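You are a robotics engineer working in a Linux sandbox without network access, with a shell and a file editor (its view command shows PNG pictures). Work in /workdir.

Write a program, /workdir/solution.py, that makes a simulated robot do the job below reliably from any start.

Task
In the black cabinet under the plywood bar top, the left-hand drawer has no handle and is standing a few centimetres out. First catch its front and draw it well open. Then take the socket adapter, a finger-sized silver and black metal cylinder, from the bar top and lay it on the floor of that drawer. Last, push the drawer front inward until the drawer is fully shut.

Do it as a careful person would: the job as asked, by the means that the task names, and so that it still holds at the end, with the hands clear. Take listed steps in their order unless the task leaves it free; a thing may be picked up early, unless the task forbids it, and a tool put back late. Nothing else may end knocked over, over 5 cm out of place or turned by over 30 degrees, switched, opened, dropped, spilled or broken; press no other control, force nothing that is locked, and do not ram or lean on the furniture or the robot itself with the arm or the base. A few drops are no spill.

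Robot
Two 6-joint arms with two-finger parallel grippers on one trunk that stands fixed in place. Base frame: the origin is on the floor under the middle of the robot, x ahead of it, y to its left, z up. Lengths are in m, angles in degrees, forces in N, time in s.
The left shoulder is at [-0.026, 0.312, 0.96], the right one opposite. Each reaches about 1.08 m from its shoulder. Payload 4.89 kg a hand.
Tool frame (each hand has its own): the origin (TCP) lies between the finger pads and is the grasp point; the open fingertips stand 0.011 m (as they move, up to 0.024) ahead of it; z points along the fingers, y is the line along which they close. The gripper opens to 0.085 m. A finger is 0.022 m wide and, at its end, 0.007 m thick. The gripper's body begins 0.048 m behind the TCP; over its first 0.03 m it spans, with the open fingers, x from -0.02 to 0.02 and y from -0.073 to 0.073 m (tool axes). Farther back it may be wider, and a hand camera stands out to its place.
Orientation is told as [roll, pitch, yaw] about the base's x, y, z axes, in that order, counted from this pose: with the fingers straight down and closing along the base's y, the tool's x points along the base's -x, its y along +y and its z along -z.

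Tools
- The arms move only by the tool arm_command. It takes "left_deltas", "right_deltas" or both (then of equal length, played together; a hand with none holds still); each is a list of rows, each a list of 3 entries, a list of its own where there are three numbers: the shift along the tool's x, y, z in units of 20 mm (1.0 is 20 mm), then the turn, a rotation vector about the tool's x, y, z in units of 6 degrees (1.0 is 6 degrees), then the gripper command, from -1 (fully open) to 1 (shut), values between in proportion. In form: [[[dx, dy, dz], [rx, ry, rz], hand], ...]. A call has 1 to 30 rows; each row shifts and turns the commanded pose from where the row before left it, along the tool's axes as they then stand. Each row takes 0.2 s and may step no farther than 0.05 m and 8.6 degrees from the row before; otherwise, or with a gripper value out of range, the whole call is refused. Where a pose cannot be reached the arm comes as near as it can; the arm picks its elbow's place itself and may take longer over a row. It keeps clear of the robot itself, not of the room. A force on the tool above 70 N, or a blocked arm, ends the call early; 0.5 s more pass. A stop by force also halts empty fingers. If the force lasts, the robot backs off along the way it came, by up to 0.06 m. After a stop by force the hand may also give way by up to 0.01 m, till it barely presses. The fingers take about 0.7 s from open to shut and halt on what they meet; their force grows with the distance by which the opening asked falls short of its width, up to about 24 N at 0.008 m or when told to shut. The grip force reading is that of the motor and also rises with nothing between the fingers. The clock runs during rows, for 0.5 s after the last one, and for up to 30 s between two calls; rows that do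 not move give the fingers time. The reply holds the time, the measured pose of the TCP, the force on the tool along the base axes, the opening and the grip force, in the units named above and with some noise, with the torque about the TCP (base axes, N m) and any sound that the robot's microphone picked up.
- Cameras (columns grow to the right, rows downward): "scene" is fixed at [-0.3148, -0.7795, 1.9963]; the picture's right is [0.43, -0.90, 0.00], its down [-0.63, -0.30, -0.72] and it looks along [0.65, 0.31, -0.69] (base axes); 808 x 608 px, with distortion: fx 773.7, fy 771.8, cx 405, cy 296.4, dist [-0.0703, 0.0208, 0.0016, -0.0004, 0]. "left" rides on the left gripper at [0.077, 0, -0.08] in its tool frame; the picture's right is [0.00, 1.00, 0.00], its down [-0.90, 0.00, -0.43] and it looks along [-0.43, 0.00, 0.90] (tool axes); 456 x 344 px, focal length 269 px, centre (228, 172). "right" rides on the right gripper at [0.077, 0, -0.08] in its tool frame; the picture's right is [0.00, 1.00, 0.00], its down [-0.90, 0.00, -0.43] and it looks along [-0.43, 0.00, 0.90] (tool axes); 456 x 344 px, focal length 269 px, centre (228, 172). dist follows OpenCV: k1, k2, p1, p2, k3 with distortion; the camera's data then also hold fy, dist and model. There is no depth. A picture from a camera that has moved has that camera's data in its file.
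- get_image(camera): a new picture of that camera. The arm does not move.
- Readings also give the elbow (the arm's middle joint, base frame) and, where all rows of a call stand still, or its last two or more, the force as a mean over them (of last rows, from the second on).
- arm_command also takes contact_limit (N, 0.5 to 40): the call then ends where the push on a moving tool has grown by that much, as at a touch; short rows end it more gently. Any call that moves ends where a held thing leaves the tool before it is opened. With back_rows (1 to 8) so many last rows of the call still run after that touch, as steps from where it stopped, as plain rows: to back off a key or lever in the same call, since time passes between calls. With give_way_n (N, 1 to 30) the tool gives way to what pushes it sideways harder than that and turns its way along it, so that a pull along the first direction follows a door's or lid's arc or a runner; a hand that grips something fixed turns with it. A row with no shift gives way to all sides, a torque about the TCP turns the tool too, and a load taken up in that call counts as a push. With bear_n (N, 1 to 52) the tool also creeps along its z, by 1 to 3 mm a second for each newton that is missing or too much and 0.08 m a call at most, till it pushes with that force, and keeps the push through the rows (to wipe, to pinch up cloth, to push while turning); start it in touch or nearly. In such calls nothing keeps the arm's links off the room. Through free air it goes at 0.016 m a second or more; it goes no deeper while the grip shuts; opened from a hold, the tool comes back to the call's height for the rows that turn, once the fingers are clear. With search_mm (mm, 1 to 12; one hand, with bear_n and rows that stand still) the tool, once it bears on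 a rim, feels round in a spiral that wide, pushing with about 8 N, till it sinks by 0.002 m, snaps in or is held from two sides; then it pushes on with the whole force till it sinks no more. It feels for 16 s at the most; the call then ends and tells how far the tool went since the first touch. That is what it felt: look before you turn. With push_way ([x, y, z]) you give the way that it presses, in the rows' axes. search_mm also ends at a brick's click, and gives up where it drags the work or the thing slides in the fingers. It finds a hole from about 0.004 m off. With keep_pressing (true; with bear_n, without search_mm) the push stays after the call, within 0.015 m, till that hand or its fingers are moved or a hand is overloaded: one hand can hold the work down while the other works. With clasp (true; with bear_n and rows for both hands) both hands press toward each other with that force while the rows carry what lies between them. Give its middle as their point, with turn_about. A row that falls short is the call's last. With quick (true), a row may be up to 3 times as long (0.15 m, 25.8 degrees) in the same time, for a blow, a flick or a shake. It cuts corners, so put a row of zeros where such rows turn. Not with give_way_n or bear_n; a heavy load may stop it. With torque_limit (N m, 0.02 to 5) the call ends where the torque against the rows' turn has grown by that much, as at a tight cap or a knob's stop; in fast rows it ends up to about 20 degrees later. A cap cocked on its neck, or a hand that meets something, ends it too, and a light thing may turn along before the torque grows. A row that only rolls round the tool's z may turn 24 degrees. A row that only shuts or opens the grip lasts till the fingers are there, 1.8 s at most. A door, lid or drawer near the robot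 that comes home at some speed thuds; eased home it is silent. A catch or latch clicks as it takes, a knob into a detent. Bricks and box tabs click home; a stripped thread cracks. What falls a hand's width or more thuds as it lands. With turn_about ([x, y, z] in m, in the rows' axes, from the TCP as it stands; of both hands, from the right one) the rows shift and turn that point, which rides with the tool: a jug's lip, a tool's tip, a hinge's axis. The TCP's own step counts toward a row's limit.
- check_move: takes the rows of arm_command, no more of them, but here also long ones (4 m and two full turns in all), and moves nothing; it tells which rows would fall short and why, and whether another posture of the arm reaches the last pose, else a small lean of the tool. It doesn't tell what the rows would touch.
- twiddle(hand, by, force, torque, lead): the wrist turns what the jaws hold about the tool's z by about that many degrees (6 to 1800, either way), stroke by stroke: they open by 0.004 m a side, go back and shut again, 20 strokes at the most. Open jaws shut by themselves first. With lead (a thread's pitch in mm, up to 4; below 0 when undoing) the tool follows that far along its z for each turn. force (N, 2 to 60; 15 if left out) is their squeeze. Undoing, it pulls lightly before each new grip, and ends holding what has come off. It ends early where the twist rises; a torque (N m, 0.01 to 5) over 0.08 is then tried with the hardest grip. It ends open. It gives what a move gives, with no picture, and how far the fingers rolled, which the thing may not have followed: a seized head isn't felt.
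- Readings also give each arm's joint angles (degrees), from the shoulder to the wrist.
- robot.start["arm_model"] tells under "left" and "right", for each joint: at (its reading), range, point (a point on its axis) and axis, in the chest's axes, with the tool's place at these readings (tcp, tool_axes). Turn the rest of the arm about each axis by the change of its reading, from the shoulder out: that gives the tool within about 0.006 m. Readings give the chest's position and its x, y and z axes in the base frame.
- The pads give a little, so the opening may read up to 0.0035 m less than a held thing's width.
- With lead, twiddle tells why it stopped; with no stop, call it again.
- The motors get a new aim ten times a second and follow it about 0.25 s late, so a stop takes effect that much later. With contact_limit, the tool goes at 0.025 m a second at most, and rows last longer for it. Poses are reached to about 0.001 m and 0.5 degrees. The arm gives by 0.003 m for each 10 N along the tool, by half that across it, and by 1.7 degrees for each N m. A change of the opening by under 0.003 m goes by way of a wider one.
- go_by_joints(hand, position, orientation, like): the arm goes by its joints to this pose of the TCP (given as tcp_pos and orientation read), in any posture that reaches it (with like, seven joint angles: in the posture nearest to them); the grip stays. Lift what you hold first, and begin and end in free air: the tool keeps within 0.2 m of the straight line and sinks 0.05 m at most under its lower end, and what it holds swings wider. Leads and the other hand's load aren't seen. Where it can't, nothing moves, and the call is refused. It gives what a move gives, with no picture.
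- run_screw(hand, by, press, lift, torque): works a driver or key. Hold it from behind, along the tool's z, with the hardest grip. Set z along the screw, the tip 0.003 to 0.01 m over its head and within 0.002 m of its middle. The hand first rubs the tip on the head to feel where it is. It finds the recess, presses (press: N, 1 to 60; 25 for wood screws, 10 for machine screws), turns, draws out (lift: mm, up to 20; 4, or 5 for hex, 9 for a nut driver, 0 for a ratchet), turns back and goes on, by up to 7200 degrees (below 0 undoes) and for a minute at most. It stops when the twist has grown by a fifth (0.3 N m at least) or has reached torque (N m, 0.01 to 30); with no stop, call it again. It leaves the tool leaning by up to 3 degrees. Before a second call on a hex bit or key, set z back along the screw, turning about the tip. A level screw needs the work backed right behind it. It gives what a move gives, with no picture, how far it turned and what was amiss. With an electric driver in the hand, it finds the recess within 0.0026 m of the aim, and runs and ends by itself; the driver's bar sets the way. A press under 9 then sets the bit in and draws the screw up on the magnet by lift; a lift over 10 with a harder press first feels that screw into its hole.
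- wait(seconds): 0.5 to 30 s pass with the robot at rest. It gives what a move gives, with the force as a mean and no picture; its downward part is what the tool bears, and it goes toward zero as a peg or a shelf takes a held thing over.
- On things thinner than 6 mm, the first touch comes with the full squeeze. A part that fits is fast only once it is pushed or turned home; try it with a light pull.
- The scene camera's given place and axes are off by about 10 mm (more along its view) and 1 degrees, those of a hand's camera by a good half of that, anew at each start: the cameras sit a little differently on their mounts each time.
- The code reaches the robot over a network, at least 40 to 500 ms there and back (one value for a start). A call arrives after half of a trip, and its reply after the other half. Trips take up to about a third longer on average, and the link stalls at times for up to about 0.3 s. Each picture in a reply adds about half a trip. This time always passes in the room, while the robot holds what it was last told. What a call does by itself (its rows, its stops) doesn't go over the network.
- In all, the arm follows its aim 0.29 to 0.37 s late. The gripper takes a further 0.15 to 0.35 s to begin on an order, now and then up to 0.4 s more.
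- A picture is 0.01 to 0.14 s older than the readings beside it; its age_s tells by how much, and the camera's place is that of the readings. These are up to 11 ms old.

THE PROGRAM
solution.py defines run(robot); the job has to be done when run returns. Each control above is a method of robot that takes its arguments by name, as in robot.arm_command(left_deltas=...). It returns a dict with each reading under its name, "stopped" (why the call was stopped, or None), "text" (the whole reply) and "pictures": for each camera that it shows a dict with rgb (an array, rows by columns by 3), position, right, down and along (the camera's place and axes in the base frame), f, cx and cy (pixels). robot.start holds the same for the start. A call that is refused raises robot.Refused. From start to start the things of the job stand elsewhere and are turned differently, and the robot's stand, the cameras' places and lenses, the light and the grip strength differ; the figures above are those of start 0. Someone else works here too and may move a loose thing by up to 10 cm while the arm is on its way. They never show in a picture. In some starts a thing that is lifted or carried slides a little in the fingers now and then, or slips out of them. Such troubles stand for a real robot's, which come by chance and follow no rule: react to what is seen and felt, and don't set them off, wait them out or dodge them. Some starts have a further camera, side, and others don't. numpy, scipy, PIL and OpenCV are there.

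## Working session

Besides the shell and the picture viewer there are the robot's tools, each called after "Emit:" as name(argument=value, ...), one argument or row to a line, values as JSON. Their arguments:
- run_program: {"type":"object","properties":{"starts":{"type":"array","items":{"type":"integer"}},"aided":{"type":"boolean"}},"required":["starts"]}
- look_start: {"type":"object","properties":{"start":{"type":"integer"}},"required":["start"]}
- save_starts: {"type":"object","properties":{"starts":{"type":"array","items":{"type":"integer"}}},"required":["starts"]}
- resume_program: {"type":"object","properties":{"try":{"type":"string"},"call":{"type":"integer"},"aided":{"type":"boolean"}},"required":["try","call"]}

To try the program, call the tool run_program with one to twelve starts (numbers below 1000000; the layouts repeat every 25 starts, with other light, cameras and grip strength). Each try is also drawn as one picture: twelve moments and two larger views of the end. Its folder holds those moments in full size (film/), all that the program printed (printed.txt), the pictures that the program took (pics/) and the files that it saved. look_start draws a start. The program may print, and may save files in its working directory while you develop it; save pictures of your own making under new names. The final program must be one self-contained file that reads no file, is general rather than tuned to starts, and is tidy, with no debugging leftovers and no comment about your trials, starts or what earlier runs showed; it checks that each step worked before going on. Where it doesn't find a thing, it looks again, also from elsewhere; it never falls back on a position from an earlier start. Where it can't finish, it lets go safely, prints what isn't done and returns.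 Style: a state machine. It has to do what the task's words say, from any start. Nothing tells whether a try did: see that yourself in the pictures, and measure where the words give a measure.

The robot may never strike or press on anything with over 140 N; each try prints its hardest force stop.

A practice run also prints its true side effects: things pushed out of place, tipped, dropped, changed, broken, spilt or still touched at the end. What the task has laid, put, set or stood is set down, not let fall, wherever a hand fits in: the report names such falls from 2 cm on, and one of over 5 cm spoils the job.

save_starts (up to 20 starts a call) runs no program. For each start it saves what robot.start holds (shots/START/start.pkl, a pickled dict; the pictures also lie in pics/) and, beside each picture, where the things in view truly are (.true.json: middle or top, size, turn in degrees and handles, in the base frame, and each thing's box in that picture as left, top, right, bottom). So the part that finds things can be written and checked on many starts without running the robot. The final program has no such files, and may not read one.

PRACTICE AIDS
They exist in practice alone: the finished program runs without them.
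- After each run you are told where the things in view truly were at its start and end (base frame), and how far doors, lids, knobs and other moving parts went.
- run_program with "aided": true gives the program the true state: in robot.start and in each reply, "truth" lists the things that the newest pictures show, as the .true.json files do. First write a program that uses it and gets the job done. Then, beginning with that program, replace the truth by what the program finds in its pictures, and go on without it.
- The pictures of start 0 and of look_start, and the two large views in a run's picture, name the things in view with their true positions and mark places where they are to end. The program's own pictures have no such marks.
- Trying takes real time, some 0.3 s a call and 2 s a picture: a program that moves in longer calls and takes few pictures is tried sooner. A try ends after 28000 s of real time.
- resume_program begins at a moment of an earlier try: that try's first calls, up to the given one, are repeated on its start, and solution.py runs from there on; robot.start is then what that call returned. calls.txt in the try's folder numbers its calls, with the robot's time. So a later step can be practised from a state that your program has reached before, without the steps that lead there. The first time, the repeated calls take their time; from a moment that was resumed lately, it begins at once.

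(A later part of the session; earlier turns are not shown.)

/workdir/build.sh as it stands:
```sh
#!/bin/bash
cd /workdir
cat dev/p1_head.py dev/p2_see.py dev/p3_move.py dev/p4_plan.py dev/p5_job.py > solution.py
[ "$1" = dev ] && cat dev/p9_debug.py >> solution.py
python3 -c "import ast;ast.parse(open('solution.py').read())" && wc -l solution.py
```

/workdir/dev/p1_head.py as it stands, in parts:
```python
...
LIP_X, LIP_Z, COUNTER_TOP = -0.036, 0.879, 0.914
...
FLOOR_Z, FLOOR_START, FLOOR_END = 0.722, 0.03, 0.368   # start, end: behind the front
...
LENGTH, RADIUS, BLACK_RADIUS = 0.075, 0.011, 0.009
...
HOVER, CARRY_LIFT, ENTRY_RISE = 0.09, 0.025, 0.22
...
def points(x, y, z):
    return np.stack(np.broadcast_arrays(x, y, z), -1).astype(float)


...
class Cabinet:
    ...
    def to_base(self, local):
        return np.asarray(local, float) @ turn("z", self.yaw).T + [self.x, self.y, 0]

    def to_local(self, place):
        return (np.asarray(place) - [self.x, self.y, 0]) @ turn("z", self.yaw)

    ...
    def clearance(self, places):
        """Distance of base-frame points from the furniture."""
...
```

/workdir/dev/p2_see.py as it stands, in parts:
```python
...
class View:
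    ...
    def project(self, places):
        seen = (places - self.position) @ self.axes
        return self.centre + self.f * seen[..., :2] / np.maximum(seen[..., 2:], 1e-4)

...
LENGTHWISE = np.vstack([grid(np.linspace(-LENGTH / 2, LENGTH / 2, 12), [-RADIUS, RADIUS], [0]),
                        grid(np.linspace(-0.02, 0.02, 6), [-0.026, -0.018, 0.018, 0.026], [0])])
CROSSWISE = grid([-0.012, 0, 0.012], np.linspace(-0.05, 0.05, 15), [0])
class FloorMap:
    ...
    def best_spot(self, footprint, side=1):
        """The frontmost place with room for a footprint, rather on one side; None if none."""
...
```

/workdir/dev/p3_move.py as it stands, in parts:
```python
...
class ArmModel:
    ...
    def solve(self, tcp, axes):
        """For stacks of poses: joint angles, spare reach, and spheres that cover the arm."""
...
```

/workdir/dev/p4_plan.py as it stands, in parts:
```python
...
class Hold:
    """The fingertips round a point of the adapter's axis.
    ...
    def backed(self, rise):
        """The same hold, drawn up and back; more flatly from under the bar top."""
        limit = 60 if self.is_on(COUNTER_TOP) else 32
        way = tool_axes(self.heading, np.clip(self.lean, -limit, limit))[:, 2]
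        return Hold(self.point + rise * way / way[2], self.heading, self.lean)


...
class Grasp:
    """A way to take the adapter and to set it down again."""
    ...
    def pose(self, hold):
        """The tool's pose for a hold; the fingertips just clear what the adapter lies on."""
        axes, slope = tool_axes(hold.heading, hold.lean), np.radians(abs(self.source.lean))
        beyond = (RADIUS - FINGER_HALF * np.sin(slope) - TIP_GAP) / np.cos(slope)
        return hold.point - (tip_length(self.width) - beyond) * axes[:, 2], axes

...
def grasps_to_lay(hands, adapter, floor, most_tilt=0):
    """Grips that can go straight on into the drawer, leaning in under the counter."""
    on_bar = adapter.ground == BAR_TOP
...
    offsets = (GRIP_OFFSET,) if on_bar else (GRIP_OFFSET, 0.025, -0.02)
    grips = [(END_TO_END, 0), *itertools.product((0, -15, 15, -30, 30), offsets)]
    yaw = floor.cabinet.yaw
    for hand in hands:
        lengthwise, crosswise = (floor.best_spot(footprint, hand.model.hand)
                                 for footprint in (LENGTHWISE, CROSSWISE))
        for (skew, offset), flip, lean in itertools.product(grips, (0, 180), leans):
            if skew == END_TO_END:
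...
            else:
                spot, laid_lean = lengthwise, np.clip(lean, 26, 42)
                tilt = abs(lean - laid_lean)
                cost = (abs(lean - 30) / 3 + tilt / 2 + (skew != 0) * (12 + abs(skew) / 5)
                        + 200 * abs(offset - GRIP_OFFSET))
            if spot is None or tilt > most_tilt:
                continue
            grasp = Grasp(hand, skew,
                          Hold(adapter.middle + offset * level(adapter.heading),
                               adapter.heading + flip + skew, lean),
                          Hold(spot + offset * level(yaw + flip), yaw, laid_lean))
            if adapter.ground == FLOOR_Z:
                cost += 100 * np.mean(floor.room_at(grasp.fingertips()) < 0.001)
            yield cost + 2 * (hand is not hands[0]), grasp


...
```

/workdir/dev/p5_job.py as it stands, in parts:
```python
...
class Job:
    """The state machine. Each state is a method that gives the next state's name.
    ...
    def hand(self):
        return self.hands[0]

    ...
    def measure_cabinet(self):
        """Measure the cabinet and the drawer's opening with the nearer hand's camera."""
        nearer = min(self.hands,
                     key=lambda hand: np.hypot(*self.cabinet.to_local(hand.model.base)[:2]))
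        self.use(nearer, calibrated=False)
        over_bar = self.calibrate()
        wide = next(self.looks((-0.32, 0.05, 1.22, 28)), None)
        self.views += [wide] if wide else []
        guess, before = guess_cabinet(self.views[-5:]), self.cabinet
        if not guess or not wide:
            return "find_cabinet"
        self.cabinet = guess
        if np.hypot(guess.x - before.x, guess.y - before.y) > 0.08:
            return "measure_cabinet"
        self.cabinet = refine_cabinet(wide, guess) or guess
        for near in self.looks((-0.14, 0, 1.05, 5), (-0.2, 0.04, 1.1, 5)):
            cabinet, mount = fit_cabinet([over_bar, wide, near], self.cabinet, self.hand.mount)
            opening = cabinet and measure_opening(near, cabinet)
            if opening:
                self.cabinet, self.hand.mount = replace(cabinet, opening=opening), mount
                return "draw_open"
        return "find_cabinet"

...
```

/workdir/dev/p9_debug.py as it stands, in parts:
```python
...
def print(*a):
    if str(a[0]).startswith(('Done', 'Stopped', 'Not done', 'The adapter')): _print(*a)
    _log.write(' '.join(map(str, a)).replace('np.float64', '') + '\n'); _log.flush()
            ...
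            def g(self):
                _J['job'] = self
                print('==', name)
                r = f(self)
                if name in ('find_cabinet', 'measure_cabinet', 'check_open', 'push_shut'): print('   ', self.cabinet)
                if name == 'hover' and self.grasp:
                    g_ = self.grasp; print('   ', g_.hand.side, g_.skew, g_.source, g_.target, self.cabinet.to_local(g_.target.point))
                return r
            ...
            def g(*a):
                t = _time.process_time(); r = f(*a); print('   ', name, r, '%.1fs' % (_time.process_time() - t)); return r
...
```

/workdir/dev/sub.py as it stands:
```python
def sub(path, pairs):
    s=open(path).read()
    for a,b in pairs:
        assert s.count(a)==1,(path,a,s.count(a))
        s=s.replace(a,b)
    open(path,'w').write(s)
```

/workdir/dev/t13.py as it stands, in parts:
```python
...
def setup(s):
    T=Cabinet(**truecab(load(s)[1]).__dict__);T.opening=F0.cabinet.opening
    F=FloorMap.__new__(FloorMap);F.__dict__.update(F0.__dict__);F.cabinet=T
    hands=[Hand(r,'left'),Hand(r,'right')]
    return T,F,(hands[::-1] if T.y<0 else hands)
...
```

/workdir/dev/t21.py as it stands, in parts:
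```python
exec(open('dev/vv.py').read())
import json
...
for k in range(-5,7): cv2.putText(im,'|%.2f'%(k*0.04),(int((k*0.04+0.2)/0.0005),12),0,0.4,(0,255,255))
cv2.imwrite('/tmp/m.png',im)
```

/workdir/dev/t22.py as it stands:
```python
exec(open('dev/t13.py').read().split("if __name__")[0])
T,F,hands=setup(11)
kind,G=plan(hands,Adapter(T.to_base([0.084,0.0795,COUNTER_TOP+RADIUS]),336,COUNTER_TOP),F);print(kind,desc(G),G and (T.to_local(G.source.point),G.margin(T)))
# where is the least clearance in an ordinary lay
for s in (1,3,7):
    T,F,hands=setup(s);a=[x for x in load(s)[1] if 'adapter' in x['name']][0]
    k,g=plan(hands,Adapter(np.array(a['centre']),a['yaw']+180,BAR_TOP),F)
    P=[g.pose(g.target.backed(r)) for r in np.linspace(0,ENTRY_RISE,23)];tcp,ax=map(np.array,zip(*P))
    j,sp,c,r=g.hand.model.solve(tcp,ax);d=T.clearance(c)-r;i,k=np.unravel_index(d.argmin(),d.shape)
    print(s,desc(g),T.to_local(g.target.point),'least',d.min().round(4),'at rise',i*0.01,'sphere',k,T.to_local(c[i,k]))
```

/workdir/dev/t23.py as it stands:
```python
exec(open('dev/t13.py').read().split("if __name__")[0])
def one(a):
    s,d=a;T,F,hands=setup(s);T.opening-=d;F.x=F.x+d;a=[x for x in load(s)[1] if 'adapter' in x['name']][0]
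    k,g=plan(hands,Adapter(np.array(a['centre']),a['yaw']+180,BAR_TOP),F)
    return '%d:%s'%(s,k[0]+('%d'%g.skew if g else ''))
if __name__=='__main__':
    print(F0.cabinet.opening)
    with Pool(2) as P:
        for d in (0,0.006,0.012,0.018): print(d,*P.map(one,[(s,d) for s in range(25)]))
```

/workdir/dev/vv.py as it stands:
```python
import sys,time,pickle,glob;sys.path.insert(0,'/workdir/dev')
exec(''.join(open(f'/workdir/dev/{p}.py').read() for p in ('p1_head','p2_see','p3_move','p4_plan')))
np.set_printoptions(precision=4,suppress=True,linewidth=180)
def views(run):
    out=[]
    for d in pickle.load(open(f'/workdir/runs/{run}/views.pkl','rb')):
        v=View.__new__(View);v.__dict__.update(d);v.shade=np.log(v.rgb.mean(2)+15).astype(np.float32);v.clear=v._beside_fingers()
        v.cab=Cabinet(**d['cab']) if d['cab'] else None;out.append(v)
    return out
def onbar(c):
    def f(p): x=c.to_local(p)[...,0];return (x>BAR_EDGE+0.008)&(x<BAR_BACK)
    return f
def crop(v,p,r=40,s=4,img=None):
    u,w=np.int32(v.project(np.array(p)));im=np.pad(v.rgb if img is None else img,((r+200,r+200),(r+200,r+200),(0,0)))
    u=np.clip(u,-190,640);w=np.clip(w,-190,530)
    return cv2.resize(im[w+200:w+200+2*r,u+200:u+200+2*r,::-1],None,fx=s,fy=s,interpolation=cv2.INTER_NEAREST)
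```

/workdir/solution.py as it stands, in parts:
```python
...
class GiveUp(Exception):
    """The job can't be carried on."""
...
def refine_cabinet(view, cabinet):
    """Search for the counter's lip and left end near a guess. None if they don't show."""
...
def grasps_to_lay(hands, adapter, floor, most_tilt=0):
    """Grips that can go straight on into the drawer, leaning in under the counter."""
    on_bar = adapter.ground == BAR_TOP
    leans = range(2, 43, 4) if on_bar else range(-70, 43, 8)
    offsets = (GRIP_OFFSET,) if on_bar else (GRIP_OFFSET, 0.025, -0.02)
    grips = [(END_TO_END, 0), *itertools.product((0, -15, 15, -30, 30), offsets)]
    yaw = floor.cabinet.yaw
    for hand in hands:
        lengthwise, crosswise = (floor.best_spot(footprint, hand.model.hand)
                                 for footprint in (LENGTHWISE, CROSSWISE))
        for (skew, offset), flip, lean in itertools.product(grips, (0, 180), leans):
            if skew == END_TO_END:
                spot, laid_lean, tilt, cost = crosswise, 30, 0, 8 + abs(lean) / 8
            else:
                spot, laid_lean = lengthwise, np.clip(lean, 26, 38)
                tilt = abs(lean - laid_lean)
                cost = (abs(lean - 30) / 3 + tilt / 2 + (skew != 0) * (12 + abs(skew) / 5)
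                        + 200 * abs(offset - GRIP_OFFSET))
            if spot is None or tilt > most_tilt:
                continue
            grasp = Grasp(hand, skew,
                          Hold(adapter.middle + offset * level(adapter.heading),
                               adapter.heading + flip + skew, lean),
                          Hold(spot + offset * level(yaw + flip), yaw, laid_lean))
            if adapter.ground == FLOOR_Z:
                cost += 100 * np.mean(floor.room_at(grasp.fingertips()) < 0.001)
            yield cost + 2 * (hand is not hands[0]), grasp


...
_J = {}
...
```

```bash
cd /workdir && python3 - <<'E'
import sys;sys.path.insert(0,'dev')
from sub import sub
sub('dev/p4_plan.py',[("np.clip(lean, 26, 42)","np.clip(lean, 26, 38)")])
E
python3 dev/t23.py; python3 dev/t13.py l | tr '\n' ';'; echo; python3 dev/t13.py f | head -2; python3 dev/t22.py 2>/dev/null | head -1
cat > dev/t24.py <<'E'
exec(open('dev/t13.py').read().split("if __name__")[0])
T,F,hands=setup(13)
print(T.to_local(F.best_spot(LENGTHWISE,1)),T.to_local(F.best_spot(CROSSWISE,1)))
for x in (-0.045,-0.02,-0.005):
  for lean in (30,34,38,40,42):
    h=Hold(T.to_base([x,0.06,FLOOR_Z+RADIUS]),T.yaw,lean);g=Grasp(hands[0],0,h,h)
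    P=[g.pose(h.backed(q)) for q in np.linspace(0,ENTRY_RISE,23)];tcp,ax=map(np.array,zip(*P))
    j,sp,c,rad=g.hand.model.solve(tcp,ax);d=T.clearance(c)-rad;i,k=np.unravel_index(d.argmin(),d.shape)
    print(x,lean,'least',d.min().round(4),'at rise',i*0.01,'sphere',k,T.to_local(c[i,k]),'block',d[:,17:19].min().round(4),'camera',d[:,19].min().round(4))
E
python3 dev/t24.py
```

```text
0.35273708115510766
0 0:l0 1:l90 2:l0 3:l90 4:f-20 5:l0 6:l90 7:l0 8:l0 9:l90 10:f0 11:l0 12:l90 13:l0 14:l90 15:l0 16:l0 17:l90 18:f90 19:l90 20:l90 21:l90 22:l90 23:f30 24:l90
0.006 0:l0 1:l90 2:l0 3:l90 4:f-20 5:l0 6:l90 7:l0 8:l0 9:l90 10:f0 11:l0 12:l90 13:l0 14:l90 15:l0 16:l0 17:l90 18:f90 19:l90 20:l90 21:l90 22:l90 23:f30 24:l90
0.012 0:l0 1:l90 2:l0 3:l90 4:f-20 5:l0 6:l90 7:l0 8:l0 9:l90 10:f0 11:l0 12:l90 13:l0 14:l90 15:l0 16:l0 17:l90 18:f90 19:l90 20:l90 21:l90 22:l90 23:f30 24:l90
0.018 0:l0 1:l90 2:l0 3:l90 4:t-30 5:l0 6:l90 7:f0 8:l0 9:l90 10:n 11:l0 12:l90 13:n 14:l90 15:l0 16:l90 17:l90 18:n 19:l90 20:l90 21:l90 22:l90 23:n 24:l90
0 lay r skew 0 lean 30>30 0.014 0.2;1 lay l skew 90 lean 34>34 0.012 0.3;2 lay r skew 0 lean 38>38 0.011 0.2;3 lay l skew 90 lean 26>34 0.011 0.3;4 fetch l skew -20 lean 54>54 0.018 1.8;5 lay r skew 0 lean 30>30 0.014 0.2;6 lay r skew 90 lean 34>34 0.012 0.3;7 lay l skew 0 lean 38>38 0.011 0.2;8 lay r skew 0 lean 38>38 0.01 0.2;9 lay l skew 90 lean 38>34 0.012 0.3;10 fetch l skew 0 lean 42>42 0.012 1.3;11 lay l skew 0 lean 30>30 0.012 0.1;12 lay l skew 90 lean 38>34 0.012 0.3;13 lay l skew 0 lean 38>38 0.011 0.2;14 lay r skew 90 lean 34>34 0.012 0.3;15 lay r skew 0 lean 34>34 0.014 0.2;16 lay l skew 0 lean 38>38 0.011 0.2;17 lay r skew 90 lean 42>34 0.005 0.3;18 fetch l skew 90 lean -48>-48 0.016 4.0;19 lay l skew 90 lean 42>34 0.005 0.3;20 lay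 r skew 90 lean 30>34 0.012 0.3;21 lay l skew 90 lean 34>34 0.012 0.3;22 lay l skew 90 lean 26>34 0.011 0.3;23 fetch r skew 30 lean 42>42 0.008 3.5;24 lay r skew 90 lean 34>34 0.012 0.3;
Counter({(0.722, 'lay'): 50, (0.914, 'lay'): 38, (0.914, 'none'): 14, (0.722, 'none'): 10, (0.914, 'tilt'): 8}) 4.0
Counter({'34': 36, '38': 32, None: 24, '30': 21, '26': 7})
tilt r skew 30 lean 42>38 (array([0.0657, 0.0876, 0.925 ]), np.float64(0.00521834433235647))
[-0.0307  0.065   0.733 ] [-0.0387  0.059   0.733 ]
-0.045 30 least 0.0211 at rise 0.01 sphere 17 [-0.0753  0.042   0.8594] block 0.0211 camera 0.0344
-0.045 34 least 0.0259 at rise 0.0 sphere 19 [-0.1754  0.06    0.7789] block 0.0296 camera 0.0259
-0.045 38 least 0.009 at rise 0.01 sphere 9 [-0.3064  0.0769  0.8766] block 0.0375 camera 0.0172
-0.045 40 least 0.0004 at rise 0.02 sphere 9 [-0.3173  0.0769  0.8778] block 0.0416 camera 0.0128
-0.045 42 least -0.0082 at rise 0.02 sphere 9 [-0.3217  0.0766  0.8689] block 0.0458 camera 0.0083
-0.02 30 least -0.0006 at rise 0.02 sphere 17 [-0.056   0.042   0.8694] block -0.0006 camera 0.0344
-0.02 34 least 0.0085 at rise 0.02 sphere 17 [-0.0654  0.042   0.8679] block 0.0085 camera 0.0259
-0.02 38 least 0.0165 at rise 0.01 sphere 17 [-0.0675  0.042   0.8559] block 0.0165 camera 0.0172
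-0.02 40 least 0.0128 at rise 0.0 sphere 19 [-0.155   0.06    0.7658] block 0.0205 camera 0.0128
-0.02 42 least 0.0083 at rise 0.0 sphere 19 [-0.1563  0.06    0.7613] block 0.0247 camera 0.0083
-0.005 30 least -0.0122 at rise 0.03 sphere 17 [-0.0468  0.042   0.8794] block -0.0122 camera 0.0344
-0.005 34 least -0.0044 at rise 0.02 sphere 17 [-0.0504  0.042   0.8679] block -0.0044 camera 0.0259
-0.005 38 least 0.0035 at rise 0.02 sphere 17 [-0.0587  0.042   0.8659] block 0.0035 camera 0.0172
-0.005 40 least 0.0077 at rise 0.02 sphere 17 [-0.0628  0.042   0.8646] block 0.0077 camera 0.0128
-0.005 42 least 0.0083 at rise 0.0 sphere 19 [-0.1413  0.06    0.7613] block 0.012 camera 0.0083
```

```bash
cd /workdir && python3 - <<'E'
import sys;sys.path.insert(0,'dev')
from sub import sub
sub('dev/p5_job.py',[("""        self.cabinet = refine_cabinet(wide, guess) or guess
        for near in""","""        confirmed = refine_cabinet(wide, guess)
        if not confirmed:
            return "find_cabinet"
        self.cabinet = confirmed
        for near in""")])
E
cat > dev/p9_lost.py <<'E'


# DEV ONLY: the first guess fails; stop when the cabinet is measured
_guess = guess_cabinet
def guess_cabinet(views):
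    if not _J.get('guessed'):
        _J['guessed'] = True
        return None
    return _guess(views)
def _stop(self): raise GiveUp('measured %s' % self.cabinet)
Job.draw_open = _stop
E
./build.sh dev; cat dev/p9_lost.py >> solution.py
```

```text
1187 solution.py
```

Emit:
run_program(
  starts=[0,4,5,11,15,17,20,24],
)

```text
start 0: the program ran to its end; ended at 33 s after 14 calls; force stops 0; side effects: none; picture: runs/025_start0/film.png
truly, at the start (base frame, m): far black cabinet left drawer middle [0.75, -0.561, 0.749], slid to 0.06 (shut 0.0, open 0.36); socket adapter middle [0.709, -0.698, 1.091], turned -30.0 degrees; far black cabinet left drawer floor top [0.77, -0.583, 0.722], turned -135.0 degrees
truly, at the end (base frame, m): far black cabinet left drawer middle [0.75, -0.561, 0.749], slid to 0.06 (shut 0.0, open 0.36); socket adapter middle [0.709, -0.698, 1.091], turned -30.0 degrees
truly, parts that move: far black cabinet left drawer slides from 0 (shut) to 360 (open) mm: 60 at the start, 60 to 60 on the way, 60 at the end; bar clamp jaw slides from -80 (shut) to 100 (open) mm: 0 at the start, 0 to 0 on the way, 0 at the end; bar clamp trigger slides from 0 (shut) to 10 (open) mm: -0 at the start, -0 to -0 on the way, -0 at the end; bar clamp release button slides from 0 (shut) to 4 (open) mm: -0 at the start, -0 to -0 on the way, -0 at the end
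Stopped: measured Cabinet(x=np.float64(0.6697829134121709), y=np.float64(-0.48391306368185855), yaw=np.float64(-44.8807443896272), opening=np.float64(0.05771281042849416)).
Not done: draw the drawer open, lay the adapter in it, push the drawer shut.

start 4: the program ran to its end; ended at 34 s after 14 calls; force stops 0; side effects: none; picture: runs/025_start4/film.png
truly, at the start (base frame, m): far black cabinet left drawer middle [0.977, 0.134, 0.749], slid to 0.06 (shut 0.0, open 0.36); socket adapter middle [0.99, 0.035, 1.091], turned 33.0 degrees; far black cabinet left drawer floor top [1.007, 0.132, 0.722], turned -90.0 degrees
truly, at the end (base frame, m): far black cabinet left drawer middle [0.977, 0.134, 0.749], slid to 0.06 (shut 0.0, open 0.36); socket adapter middle [0.99, 0.035, 1.091], turned 33.0 degrees; far black cabinet left drawer floor top [1.007, 0.132, 0.722], turned -90.0 degrees
truly, parts that move: far black cabinet left drawer slides from 0 (shut) to 360 (open) mm: 60 at the start, 60 to 60 on the way, 60 at the end; bar clamp release button slides from 0 (shut) to 4 (open) mm: -0 at the start, -0 to -0 on the way, -0 at the end; bar clamp jaw slides from -80 (shut) to 100 (open) mm: 0 at the start, 0 to 0 on the way, 0 at the end; bar clamp trigger slides from 0 (shut) to 10 (open) mm: -0 at the start, -0 to -0 on the way, -0 at the end
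Stopped: measured Cabinet(x=np.float64(0.8670434390242635), y=np.float64(0.13236931538205066), yaw=np.float64(0.1436002817686593), opening=np.float64(0.05983622013183812)).
Not done: draw the drawer open, lay the adapter in it, push the drawer shut.

start 5: the program ran to its end; ended at 32 s after 14 calls; force stops 0; side effects: none; picture: runs/025_start5/film.png
truly, at the start (base frame, m): far black cabinet left drawer middle [0.777, -0.066, 0.749], slid to 0.06 (shut 0.0, open 0.36); socket adapter middle [0.951, -0.343, 1.091], turned -27.0 degrees; far black cabinet left drawer floor top [0.807, -0.067, 0.722], turned -90.0 degrees
truly, at the end (base frame, m): far black cabinet left drawer middle [0.777, -0.066, 0.749], slid to 0.06 (shut 0.0, open 0.36); socket adapter middle [0.951, -0.343, 1.091], turned -27.0 degrees; far black cabinet left drawer floor top [0.807, -0.067, 0.722], turned -90.0 degrees
truly, parts that move: far black cabinet left drawer slides from 0 (shut) to 360 (open) mm: 60 at the start, 60 to 60 on the way, 60 at the end; bar clamp jaw slides from -80 (shut) to 100 (open) mm: 0 at the start, 0 to 0 on the way, 0 at the end; bar clamp trigger slides from 0 (shut) to 10 (open) mm: -0 at the start, -0 to -0 on the way, -0 at the end; bar clamp release button slides from 0 (shut) to 4 (open) mm: -0 at the start, -0 to -0 on the way, -0 at the end
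Stopped: measured Cabinet(x=np.float64(0.6671613212289341), y=np.float64(-0.06541204757333015), yaw=np.float64(-0.2234493040807049), opening=np.float64(0.059524903471735585)).
Not done: draw the drawer open, lay the adapter in it, push the drawer shut.

start 11: the program ran to its end; ended at 34 s after 14 calls; force stops 0; side effects: none; picture: runs/025_start11/film.png
truly, at the start (base frame, m): far black cabinet left drawer middle [0.827, 0.184, 0.749], slid to 0.06 (shut 0.0, open 0.36); socket adapter middle [0.812, 0.073, 1.091], turned -58.0 degrees; far black cabinet left drawer floor top [0.857, 0.182, 0.722], turned -90.0 degrees
truly, at the end (base frame, m): far black cabinet left drawer middle [0.827, 0.184, 0.749], slid to 0.06 (shut 0.0, open 0.36); socket adapter middle [0.812, 0.073, 1.091], turned -58.0 degrees; far black cabinet left drawer floor top [0.857, 0.182, 0.722], turned -90.0 degrees
truly, parts that move: far black cabinet left drawer slides from 0 (shut) to 360 (open) mm: 60 at the start, 60 to 60 on the way, 60 at the end; bar clamp release button slides from 0 (shut) to 4 (open) mm: -0 at the start, -0 to -0 on the way, -0 at the end; bar clamp jaw slides from -80 (shut) to 100 (open) mm: 0 at the start, 0 to 0 on the way, 0 at the end; bar clamp trigger slides from 0 (shut) to 10 (open) mm: -0 at the start, -0 to -0 on the way, -0 at the end
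Stopped: measured Cabinet(x=np.float64(0.7166312930214606), y=np.float64(0.18134604821391248), yaw=np.float64(0.19865201552032208), opening=np.float64(0.059501322527516026)).
Not done: draw the drawer open, lay the adapter in it, push the drawer shut.

start 15: the program ran to its end; ended at 31 s after 14 calls; force stops 0; side effects: none; picture: runs/025_start15/film.png
truly, at the start (base frame, m): far black cabinet left drawer middle [0.827, -0.216, 0.749], slid to 0.06 (shut 0.0, open 0.36); socket adapter middle [0.99, -0.118, 1.091], turned 32.0 degrees; far black cabinet left drawer floor top [0.857, -0.217, 0.722], turned -90.0 degrees
truly, at the end (base frame, m): far black cabinet left drawer middle [0.827, -0.216, 0.749], slid to 0.06 (shut 0.0, open 0.36); socket adapter middle [0.99, -0.118, 1.091], turned 32.0 degrees; far black cabinet left drawer floor top [0.857, -0.217, 0.722], turned -90.0 degrees
truly, parts that move: far black cabinet left drawer slides from 0 (shut) to 360 (open) mm: 60 at the start, 60 to 60 on the way, 60 at the end; bar clamp trigger slides from 0 (shut) to 10 (open) mm: -0 at the start, -0 to -0 on the way, -0 at the end; bar clamp jaw slides from -80 (shut) to 100 (open) mm: 0 at the start, 0 to 0 on the way, 0 at the end; bar clamp release button slides from 0 (shut) to 4 (open) mm: -0 at the start, -0 to -0 on the way, -0 at the end
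Stopped: measured Cabinet(x=np.float64(0.7167269017431849), y=np.float64(-0.2207882041741251), yaw=np.float64(-0.15423543553773708), opening=np.float64(0.05949687538026138)).
Not done: draw the drawer open, lay the adapter in it, push the drawer shut.

start 17: the program ran to its end; ended at 34 s after 14 calls; force stops 0; side effects: none; picture: runs/025_start17/film.png
truly, at the start (base frame, m): far black cabinet left drawer middle [0.877, -0.066, 0.749], slid to 0.06 (shut 0.0, open 0.36); socket adapter middle [1.013, -0.13, 1.091], turned -45.0 degrees; far black cabinet left drawer floor top [0.907, -0.067, 0.722], turned -90.0 degrees
truly, at the end (base frame, m): far black cabinet left drawer middle [0.877, -0.066, 0.749], slid to 0.06 (shut 0.0, open 0.36); socket adapter middle [1.013, -0.13, 1.091], turned -45.0 degrees; far black cabinet left drawer floor top [0.907, -0.067, 0.722], turned -90.0 degrees
truly, parts that move: far black cabinet left drawer slides from 0 (shut) to 360 (open) mm: 60 at the start, 60 to 60 on the way, 60 at the end; bar clamp jaw slides from -80 (shut) to 100 (open) mm: 0 at the start, 0 to 0 on the way, 0 at the end; bar clamp trigger slides from 0 (shut) to 10 (open) mm: -0 at the start, -0 to -0 on the way, -0 at the end; bar clamp release button slides from 0 (shut) to 4 (open) mm: -0 at the start, -0 to -0 on the way, -0 at the end
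Stopped: measured Cabinet(x=np.float64(0.7662875251391131), y=np.float64(-0.0736768761933007), yaw=np.float64(-0.26540438979182873), opening=np.float64(0.06041879853085244)).
Not done: draw the drawer open, lay the adapter in it, push the drawer shut.

start 20: the program ran to its end; ended at 35 s after 14 calls; force stops 0; side effects: none; picture: runs/025_start20/film.png
truly, at the start (base frame, m): far black cabinet left drawer middle [0.877, 0.134, 0.749], slid to 0.06 (shut 0.0, open 0.36); socket adapter middle [0.932, -0.048, 1.091], turned -70.0 degrees
truly, at the end (base frame, m): far black cabinet left drawer middle [0.877, 0.134, 0.749], slid to 0.06 (shut 0.0, open 0.36); socket adapter middle [0.932, -0.048, 1.091], turned -70.0 degrees
truly, parts that move: far black cabinet left drawer slides from 0 (shut) to 360 (open) mm: 60 at the start, 60 to 60 on the way, 60 at the end; bar clamp release button slides from 0 (shut) to 4 (open) mm: -0 at the start, -0 to -0 on the way, -0 at the end; bar clamp jaw slides from -80 (shut) to 100 (open) mm: 0 at the start, 0 to 0 on the way, 0 at the end; bar clamp trigger slides from 0 (shut) to 10 (open) mm: -0 at the start, -0 to -0 on the way, -0 at the end
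Stopped: measured Cabinet(x=np.float64(0.7657926355901105), y=np.float64(0.13309146737582456), yaw=np.float64(0.13539036231826257), opening=np.float64(0.06003798720916795)).
Not done: draw the drawer open, lay the adapter in it, push the drawer shut.

start 24: the program ran to its end; ended at 32 s after 14 calls; force stops 0; side effects: none; picture: runs/025_start24/film.png
truly, at the start (base frame, m): far black cabinet left drawer middle [0.777, -0.066, 0.749], slid to 0.06 (shut 0.0, open 0.36); socket adapter middle [0.986, -0.153, 1.091], turned 93.0 degrees; far black cabinet left drawer floor top [0.807, -0.067, 0.722], turned -90.0 degrees
truly, at the end (base frame, m): far black cabinet left drawer middle [0.777, -0.066, 0.749], slid to 0.06 (shut 0.0, open 0.36); socket adapter middle [0.986, -0.153, 1.091], turned 93.0 degrees; far black cabinet left drawer floor top [0.807, -0.067, 0.722], turned -90.0 degrees
truly, parts that move: far black cabinet left drawer slides from 0 (shut) to 360 (open) mm: 60 at the start, 60 to 60 on the way, 60 at the end; bar clamp release button slides from 0 (shut) to 4 (open) mm: -0 at the start, -0 to -0 on the way, -0 at the end
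Stopped: measured Cabinet(x=np.float64(0.6667630524633759), y=np.float64(-0.0700643695993691), yaw=np.float64(-0.20127200351003235), opening=np.float64(0.059942291546943194)).
Not done: draw the drawer open, lay the adapter in it, push the drawer shut.
```

```bash
cd /workdir && n=$(ls runs | tail -1 | cut -c1-3); for d in runs/${n}_*; do echo $d; grep "guess_cabinet\|refine_cab\|stopped\|^Stopped" $d/log.txt | sed -E 's/([0-9]\.[0-9]{3})[0-9]+/\1/g; s/, opening=0.0//; s/Cabinet//' | tr -d '\n' | cut -c1-700; echo; done
```

```text
runs/025_start0
    guess_cabinet (x=(0.689), y=(-0.491), yaw=(-45.0)) 3.9s    guess_cabinet (x=(0.689), y=(-0.491), yaw=(-45.0)) 3.4s    refine_cabinet (x=(0.682), y=(-0.482), yaw=(-44.52)) 0.1sStopped: measured (x=(0.669), y=(-0.483), yaw=(-44.880), opening=(0.057)).

runs/025_start11
    guess_cabinet (x=(0.722), y=(0.158), yaw=(3.0)) 3.6s    guess_cabinet (x=(0.722), y=(0.158), yaw=(3.0)) 3.2s    refine_cabinet (x=(0.725), y=(0.186), yaw=(0.240)) 0.1sStopped: measured (x=(0.716), y=(0.181), yaw=(0.198), opening=(0.059)).

runs/025_start15
    guess_cabinet (x=(0.700), y=(-0.22), yaw=(0.0)) 3.8s    guess_cabinet (x=(0.700), y=(-0.220), yaw=(0.0)) 3.2s    refine_cabinet (x=(0.721), y=(-0.211), yaw=(0.399)) 0.1sStopped: measured (x=(0.716), y=(-0.220), yaw=(-0.154), opening=(0.059)).

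runs/025_start17
    guess_cabinet (x=(0.780), y=(-0.079), yaw=(3.0)) 4.1s    guess_cabinet (x=(0.780), y=(-0.079), yaw=(3.0)) 3.2s    refine_cabinet (x=(0.773), y=(-0.066), yaw=(0.020)) 0.1sStopped: measured (x=(0.766), y=(-0.073), yaw=(-0.265), opening=(0.060)).

runs/025_start20
    guess_cabinet (x=(0.775), y=(0.119), yaw=(0.0)) 3.8s    guess_cabinet (x=(0.775), y=(0.119), yaw=(0.0)) 3.5s    refine_cabinet (x=(0.764), y=(0.136), yaw=(0.019)) 0.1sStopped: measured (x=(0.765), y=(0.133), yaw=(0.135), opening=(0.060)).

runs/025_start24
    guess_cabinet (x=(0.685), y=(-0.060), yaw=(0.0)) 3.7s    guess_cabinet (x=(0.670), y=(-0.060), yaw=(0.0)) 3.0s    refine_cabinet (x=(0.664), y=(-0.068), yaw=(-0.460)) 0.1sStopped: measured (x=(0.666), y=(-0.070), yaw=(-0.201), opening=(0.059)).

runs/025_start4
    guess_cabinet (x=(0.880), y=(0.119), yaw=(0.0)) 3.9s    guess_cabinet (x=(0.895), y=(0.119), yaw=(0.0)) 3.2s    refine_cabinet (x=(0.869), y=(0.135), yaw=(0.339)) 0.1sStopped: measured (x=(0.867), y=(0.132), yaw=(0.143), opening=(0.059)).

runs/025_start5
    guess_cabinet (x=(0.712), y=(-0.057), yaw=(-3.0)) 3.8s    guess_cabinet (x=(0.712), y=(-0.057), yaw=(-3.0)) 3.4s    refine_cabinet (x=(0.670), y=(-0.064), yaw=(-0.460)) 0.1sStopped: measured (x=(0.667), y=(-0.065), yaw=(-0.223), opening=(0.059)).
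```

```bash
cd /workdir && ./build.sh dev && cat dev/p9_drop.py >> solution.py && echo "DROP_XS=[0.02, 0.0]; COLLECT=False" >> solution.py && grep -n "confirmed\|back_block\|crosswise, 34\|range(-70" solution.py
```

```text
1187 solution.py
523:        back_block = grid([-0.037], [-0.018, 0.018], [-0.094])
524:        body = np.vstack([palm, back_block, LENS - 0.0125 * LENS_AXES[:, 2]])
736:    leans = range(2, 43, 4) if on_bar else range(-70, 51, 4)
745:                spot, laid_lean, tilt, cost = crosswise, 34, 0, 8 + abs(lean) / 8
943:        confirmed = refine_cabinet(wide, guess)
944:        if not confirmed:
946:        self.cabinet = confirmed
```

Emit:
run_program(
  starts=[11,1,5,16,20,22],
)

```text
start 11: the program ran to its end; ended at 181 s after 72 calls; force stops 0; side effects: none; picture: runs/026_start11/film.png
truly, at the start (base frame, m): far black cabinet left drawer middle [0.827, 0.184, 0.749], slid to 0.06 (shut 0.0, open 0.36); socket adapter middle [0.812, 0.073, 1.091], turned -58.0 degrees; far black cabinet left drawer floor top [0.857, 0.182, 0.722], turned -90.0 degrees
truly, at the end (base frame, m): far black cabinet left drawer middle [0.887, 0.184, 0.749], slid to -0.0 (shut 0.0, open 0.36); socket adapter middle [1.021, 0.241, 0.732], turned -90.0 degrees
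truly, parts that move: far black cabinet left drawer slides from 0 (shut) to 360 (open) mm: 60 at the start, -0 to 349.9 on the way, -0 at the end; bar clamp release button slides from 0 (shut) to 4 (open) mm: -0 at the start, -0 to -0 on the way, -0 at the end; bar clamp jaw slides from -80 (shut) to 100 (open) mm: 0 at the start, 0 to 0 on the way, 0 at the end; bar clamp trigger slides from 0 (shut) to 10 (open) mm: -0 at the start, -0 to -0 on the way, -0 at the end; far black cabinet left door turns from 0 (shut) to 105 (open) degrees: 0 at the start, 0 to 0 on the way, 0 at the end
Done: the adapter lies in the drawer, and the drawer is shut.

start 1: the program ran to its end; ended at 147 s after 55 calls; force stops 0; side effects: socket driver was dropped, not set down; picture: runs/026_start1/film.png
truly, at the start (base frame, m): far black cabinet left drawer middle [0.877, 0.084, 0.749], slid to 0.06 (shut 0.0, open 0.36); socket adapter middle [0.965, 0.087, 1.091], turned 85.0 degrees
truly, at the end (base frame, m): far black cabinet left drawer middle [0.937, 0.084, 0.749], slid to -0.0 (shut 0.0, open 0.36); socket adapter middle [1.141, 0.089, 0.732], turned 98.0 degrees
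truly, parts that move: far black cabinet left drawer slides from 0 (shut) to 360 (open) mm: 60 at the start, -0 to 350.3 on the way, -0 at the end; bar clamp release button slides from 0 (shut) to 4 (open) mm: -0 at the start, -0 to -0 on the way, -0 at the end; bar clamp jaw slides from -80 (shut) to 100 (open) mm: 0 at the start, 0 to 0 on the way, 0 at the end; far black cabinet left door turns from 0 (shut) to 105 (open) degrees: 0 at the start, 0 to 0 on the way, 0 at the end
The adapter fell into the drawer and can't be taken up to be laid afresh.
Not done: lay the adapter in it.

start 5: the program ran to its end; ended at 499 s after 219 calls; force stops 0; side effects: socket driver was dropped, not set down; socket adapter was let fall 17 cm into its place; picture: runs/026_start5/film.png
truly, at the start (base frame, m): far black cabinet left drawer middle [0.777, -0.066, 0.749], slid to 0.06 (shut 0.0, open 0.36); socket adapter middle [0.951, -0.343, 1.091], turned -27.0 degrees; far black cabinet left drawer floor top [0.807, -0.067, 0.722], turned -90.0 degrees
truly, at the end (base frame, m): far black cabinet left drawer middle [0.49, -0.066, 0.749], slid to 0.347 (shut 0.0, open 0.36); socket adapter middle [0.743, -0.155, 0.924], turned -177.0 degrees; far black cabinet left drawer floor top [0.52, -0.067, 0.722], turned -90.0 degrees
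truly, parts that move: far black cabinet left drawer slides from 0 (shut) to 360 (open) mm: 60 at the start, 60 to 347 on the way, 347 at the end; bar clamp jaw slides from -80 (shut) to 100 (open) mm: 0 at the start, 0 to 0 on the way, 0 at the end; bar clamp trigger slides from 0 (shut) to 10 (open) mm: -0 at the start, -0 to -0 on the way, -0 at the end; bar clamp release button slides from 0 (shut) to 4 (open) mm: -0 at the start, -0 to -0 on the way, -0 at the end; far black cabinet right drawer slides from 0 (shut) to 360 (open) mm: 0 at the start, 0 to 0 on the way, 0 at the end
Stopped: the adapter is out of reach.
Not done: lay the adapter in it, push the drawer shut.

start 16: the program ran to its end; ended at 164 s after 65 calls; force stops 0; side effects: none; picture: runs/026_start16/film.png
truly, at the start (base frame, m): far black cabinet left drawer middle [0.877, 0.084, 0.749], slid to 0.06 (shut 0.0, open 0.36); socket adapter middle [0.868, 0.291, 1.091], turned 124.0 degrees; far black cabinet left drawer floor top [0.907, 0.082, 0.722], turned -90.0 degrees
truly, at the end (base frame, m): far black cabinet left drawer middle [0.937, 0.084, 0.749], slid to -0.0 (shut 0.0, open 0.36); socket adapter middle [1.078, 0.149, 0.732], turned -180.0 degrees
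truly, parts that move: far black cabinet left drawer slides from 0 (shut) to 360 (open) mm: 60 at the start, -0 to 352.3 on the way, -0 at the end; bar clamp release button slides from 0 (shut) to 4 (open) mm: -0 at the start, -0 to -0 on the way, -0 at the end; bar clamp jaw slides from -80 (shut) to 100 (open) mm: 0 at the start, 0 to 0 on the way, 0 at the end; bar clamp trigger slides from 0 (shut) to 10 (open) mm: -0 at the start, -0 to -0 on the way, -0 at the end; far black cabinet left door turns from 0 (shut) to 105 (open) degrees: 0 at the start, 0 to 0 on the way, 0 at the end
Done: the adapter lies in the drawer, and the drawer is shut.

start 20: the program ran to its end; ended at 227 s after 92 calls; force stops 0; side effects: none; picture: runs/026_start20/film.png
truly, at the start (base frame, m): far black cabinet left drawer middle [0.877, 0.134, 0.749], slid to 0.06 (shut 0.0, open 0.36); socket adapter middle [0.932, -0.048, 1.091], turned -70.0 degrees
truly, at the end (base frame, m): far black cabinet left drawer middle [0.937, 0.134, 0.749], slid to -0.0 (shut 0.0, open 0.36); socket adapter middle [1.074, 0.067, 0.732], turned 0.0 degrees
truly, parts that move: far black cabinet left drawer slides from 0 (shut) to 360 (open) mm: 60 at the start, -0 to 351.3 on the way, -0 at the end; bar clamp jaw slides from -80 (shut) to 100 (open) mm: 0 at the start, 0 to 0 on the way, 0 at the end; bar clamp release button slides from 0 (shut) to 4 (open) mm: -0 at the start, -0 to -0 on the way, -0 at the end; bar clamp trigger slides from 0 (shut) to 10 (open) mm: -0 at the start, -0 to -0 on the way, -0 at the end; far black cabinet right drawer slides from 0 (shut) to 360 (open) mm: 0 at the start, 0 to 0 on the way, 0 at the end; far black cabinet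 left door turns from 0 (shut) to 105 (open) degrees: 0 at the start, 0 to 0 on the way, 0 at the end
Done: the adapter lies in the drawer, and the drawer is shut.

start 22: the program ran to its end; ended at 238 s after 87 calls; force stops 0; side effects: socket driver was dropped, not set down; picture: runs/026_start22/film.png
truly, at the start (base frame, m): far black cabinet left drawer middle [0.827, 0.084, 0.749], slid to 0.06 (shut 0.0, open 0.36); socket adapter middle [0.966, 0.199, 1.091], turned -110.0 degrees; far black cabinet left drawer floor top [0.857, 0.082, 0.722], turned -90.0 degrees
truly, at the end (base frame, m): far black cabinet left drawer middle [0.887, 0.084, 0.749], slid to -0.0 (shut 0.0, open 0.36); socket adapter middle [1.028, 0.018, 0.732], turned -1.0 degrees
truly, parts that move: far black cabinet left drawer slides from 0 (shut) to 360 (open) mm: 60 at the start, -0 to 352 on the way, -0 at the end; bar clamp release button slides from 0 (shut) to 4 (open) mm: -0 at the start, -0 to -0 on the way, -0 at the end; bar clamp jaw slides from -80 (shut) to 100 (open) mm: 0 at the start, 0 to 0 on the way, 0 at the end; bar clamp trigger slides from 0 (shut) to 10 (open) mm: -0 at the start, -0 to -0 on the way, -0 at the end; far black cabinet left door turns from 0 (shut) to 105 (open) degrees: 0 at the start, 0 to 0 on the way, 0 at the end
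Done: the adapter lies in the drawer, and the drawer is shut.
```

```bash
cd /workdir && n=$(ls runs | tail -1 | cut -c1-3); python3 dev/sm.py $n | sed 's/\(None:find_adapter \)\+/miss /g'; for d in runs/${n}_*; do echo $d; sed -n '/DROP/,$p' $d/log.txt | grep "find_adapter Adapter" | head -1 | cut -c1-140; done
```

```text
start1 FMDcmahgCamhP. l90/34 carry:thud, thud miss x-0.0390 Not done: lay the adapter in it.
start11 FMDcmahgCamhgCskP. l0/34 carry:thud, thud miss l90/-2 stop:grip[-0.14, 0.088, 0.743] F9.4:grip z0.741 w0.0748 x-0.0410 
start16 FMDcmahgCahgCskP. l0/38 SLIP[0.058, 0.125, 1.133] l0/38 z0.754 w0.0202 x-0.0400 
start20 FMMDcmahghgCamhgCskP. r90/30 r90/18 carry:thud miss r0/42 z0.751 w0.0204 x-0.0400 
start22 FMDcmahgCamhghgCskP. l90/26 carry:thud, thud, thud miss l0/30 stop:grip[-0.207, 0.107, 0.754] r0/26 stop:grip[-0.206, 0.109, 0.753] z0.753 w0.0208 x-0.0390 
start5 FMDcmahghgCamhghghghghghghghghghghghghghghghgh r0/34 r0/34 carry:thud miss l0/38 stop:grip[0.037, -0.091, 0.954] l0/38 stop:grip[0.039, -0.091, 0.954] l0/50 stop:grip[0.028, -0.089, 0.953] l-15/38 stop:grip[0.041, -0.085, 0.953] l15/42 stop:grip[0.042, -0.092, 0.953] l0/50 stop:grip[0.029, -0.09, 0.953] l-15/50 stop:grip[0.026, -0.078, 0.952] l-15/38 stop:grip[0.039, -0.083, 0.953] l-30/42 stop:grip[0.043, -0.076, 0.951] l30/46 l15/46 stop:grip[0.04, -0.092, 0.952] l30/46 stop:grip[0.043, -0.098, 0.951] l-15/50 stop:grip[0.017, -0.076, 0.961] l0/46 stop:grip[0.063, -0.087, 0.953] l-30/42 stop:grip[0.036, -0.075, 0.953] l30/42 stop:grip[0.043, -0.099, 0.951] Not done: lay the adapter in it, push the drawer shut.
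runs/026_start1
    find_adapter Adapter(middle=array([0.7849, 0.0929, 0.733 ]), heading=(277.0), ground=0.722) 1.5s
runs/026_start11
    find_adapter Adapter(middle=array([0.5742, 0.2658, 0.733 ]), heading=(148.5), ground=0.722) 1.5s
runs/026_start16
    find_adapter Adapter(middle=array([0.854 , 0.2398, 1.091 ]), heading=(325.25), ground=1.08) 0.3s
runs/026_start20
    find_adapter Adapter(middle=array([0.8439, 0.1583, 0.925 ]), heading=(187.75), ground=0.914) 1.5s
runs/026_start22
    find_adapter Adapter(middle=array([0.5175, 0.2101, 0.733 ]), heading=(232.25), ground=0.722) 1.3s
runs/026_start5
    find_adapter Adapter(middle=array([ 0.7468, -0.1567,  0.925 ]), heading=(0.75), ground=0.914) 1.6s
```

```bash
cd /workdir && cat > dev/t25.py <<'E'
exec(open('dev/vv.py').read())
def top(v,z=COUNTER_TOP+0.008):
    C=v.cab;x,y=np.arange(-0.04,0.22,0.0005),np.arange(-0.25,0.22,0.0005)
    px=v.project(C.to_base(points(x[:,None],y,z))).astype(np.float32)
    im=cv2.remap(v.rgb[...,::-1].copy(),px[...,0],px[...,1],cv2.INTER_CUBIC)
    for k in range(-2,11): cv2.putText(im,'-%.2f'%(k*0.02),(0,int((k*0.02+0.04)/0.0005)+4),0,0.4,(0,255,255))
    for k in range(-6,6): cv2.putText(im,'|%.2f'%(k*0.04),(int((k*0.04+0.25)/0.0005),12),0,0.4,(0,255,255))
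    return im
V=views('026_start5')
L=open('runs/026_start5/log.txt').read().split('\n')
ks=[int(L[i-1].split()[1]) for i,l in enumerate(L) if 'ground=0.914' in l and 'find_adapter' in l];print(ks[:5])
a=top(V[ks[0]]);b=np.vstack([V[ks[1]].rgb[...,::-1],V[ks[2]].rgb[...,::-1]])
a=np.pad(a,((0,b.shape[0]-a.shape[0]),(0,0),(0,0)))
cv2.imwrite('/tmp/m.png',(255*(np.hstack([a,b])/255.)**0.7).astype(np.uint8))
E
python3 dev/t25.py; sed -n '/DROP/,$p' runs/026_start5/log.txt | grep -A14 -m1 "== hover" | cut -c1-250
```

```text
[18, 21, 22, 23, 24]
== hover
   r 15  at [-0.3655 -0.4329  1.2975] F [-0.8, -0.3, -0.1] w 0.0852 t 125.5   
   l 15  at [-0.0608  0.1998  1.2022] F [-0.9, -0.6, 0.6] w 0.0856 t 129.4   
   view 20
    fit_mount [ 0.0035  0.0021  0.0172 -0.0049  0.0014 -0.0074] 0.7s
   l 10  at [-0.1164 -0.0858  1.1576] F [-0.1, -0.8, -0.3] w 0.0856 t 133.0   
   l 6  at [-0.0247 -0.094   1.0329] F [-0.3, -0.9, 0.7] w 0.0856 t 135.0   
   view 21
    find_adapter Adapter(middle=array([ 0.7473, -0.1552,  0.925 ]), heading=(3.75), ground=0.914) 1.8s
    left 0 Hold(point=array([ 0.7273, -0.1565,  0.925 ]), heading=(3.75), lean=38) Hold(point=array([ 0.6223, -0.0022,  0.733 ]), heading=(-0.20268419533117438), lean=np.int64(38)) [-0.045  0.065  0.733]
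== grip
   l 7  at [ 0.0173 -0.0938  0.9808] F [0.2, -0.6, 0.0] w 0.0856 t 139.1   
   view 22
    find_adapter Adapter(middle=array([ 0.7458, -0.1557,  0.925 ]), heading=(4.5), ground=0.914) 1.7s
   l 3  at [ 0.0173 -0.0938  0.9809] F [-0.2, -0.3, -0.5] w 0.0403 t 142.9   
```

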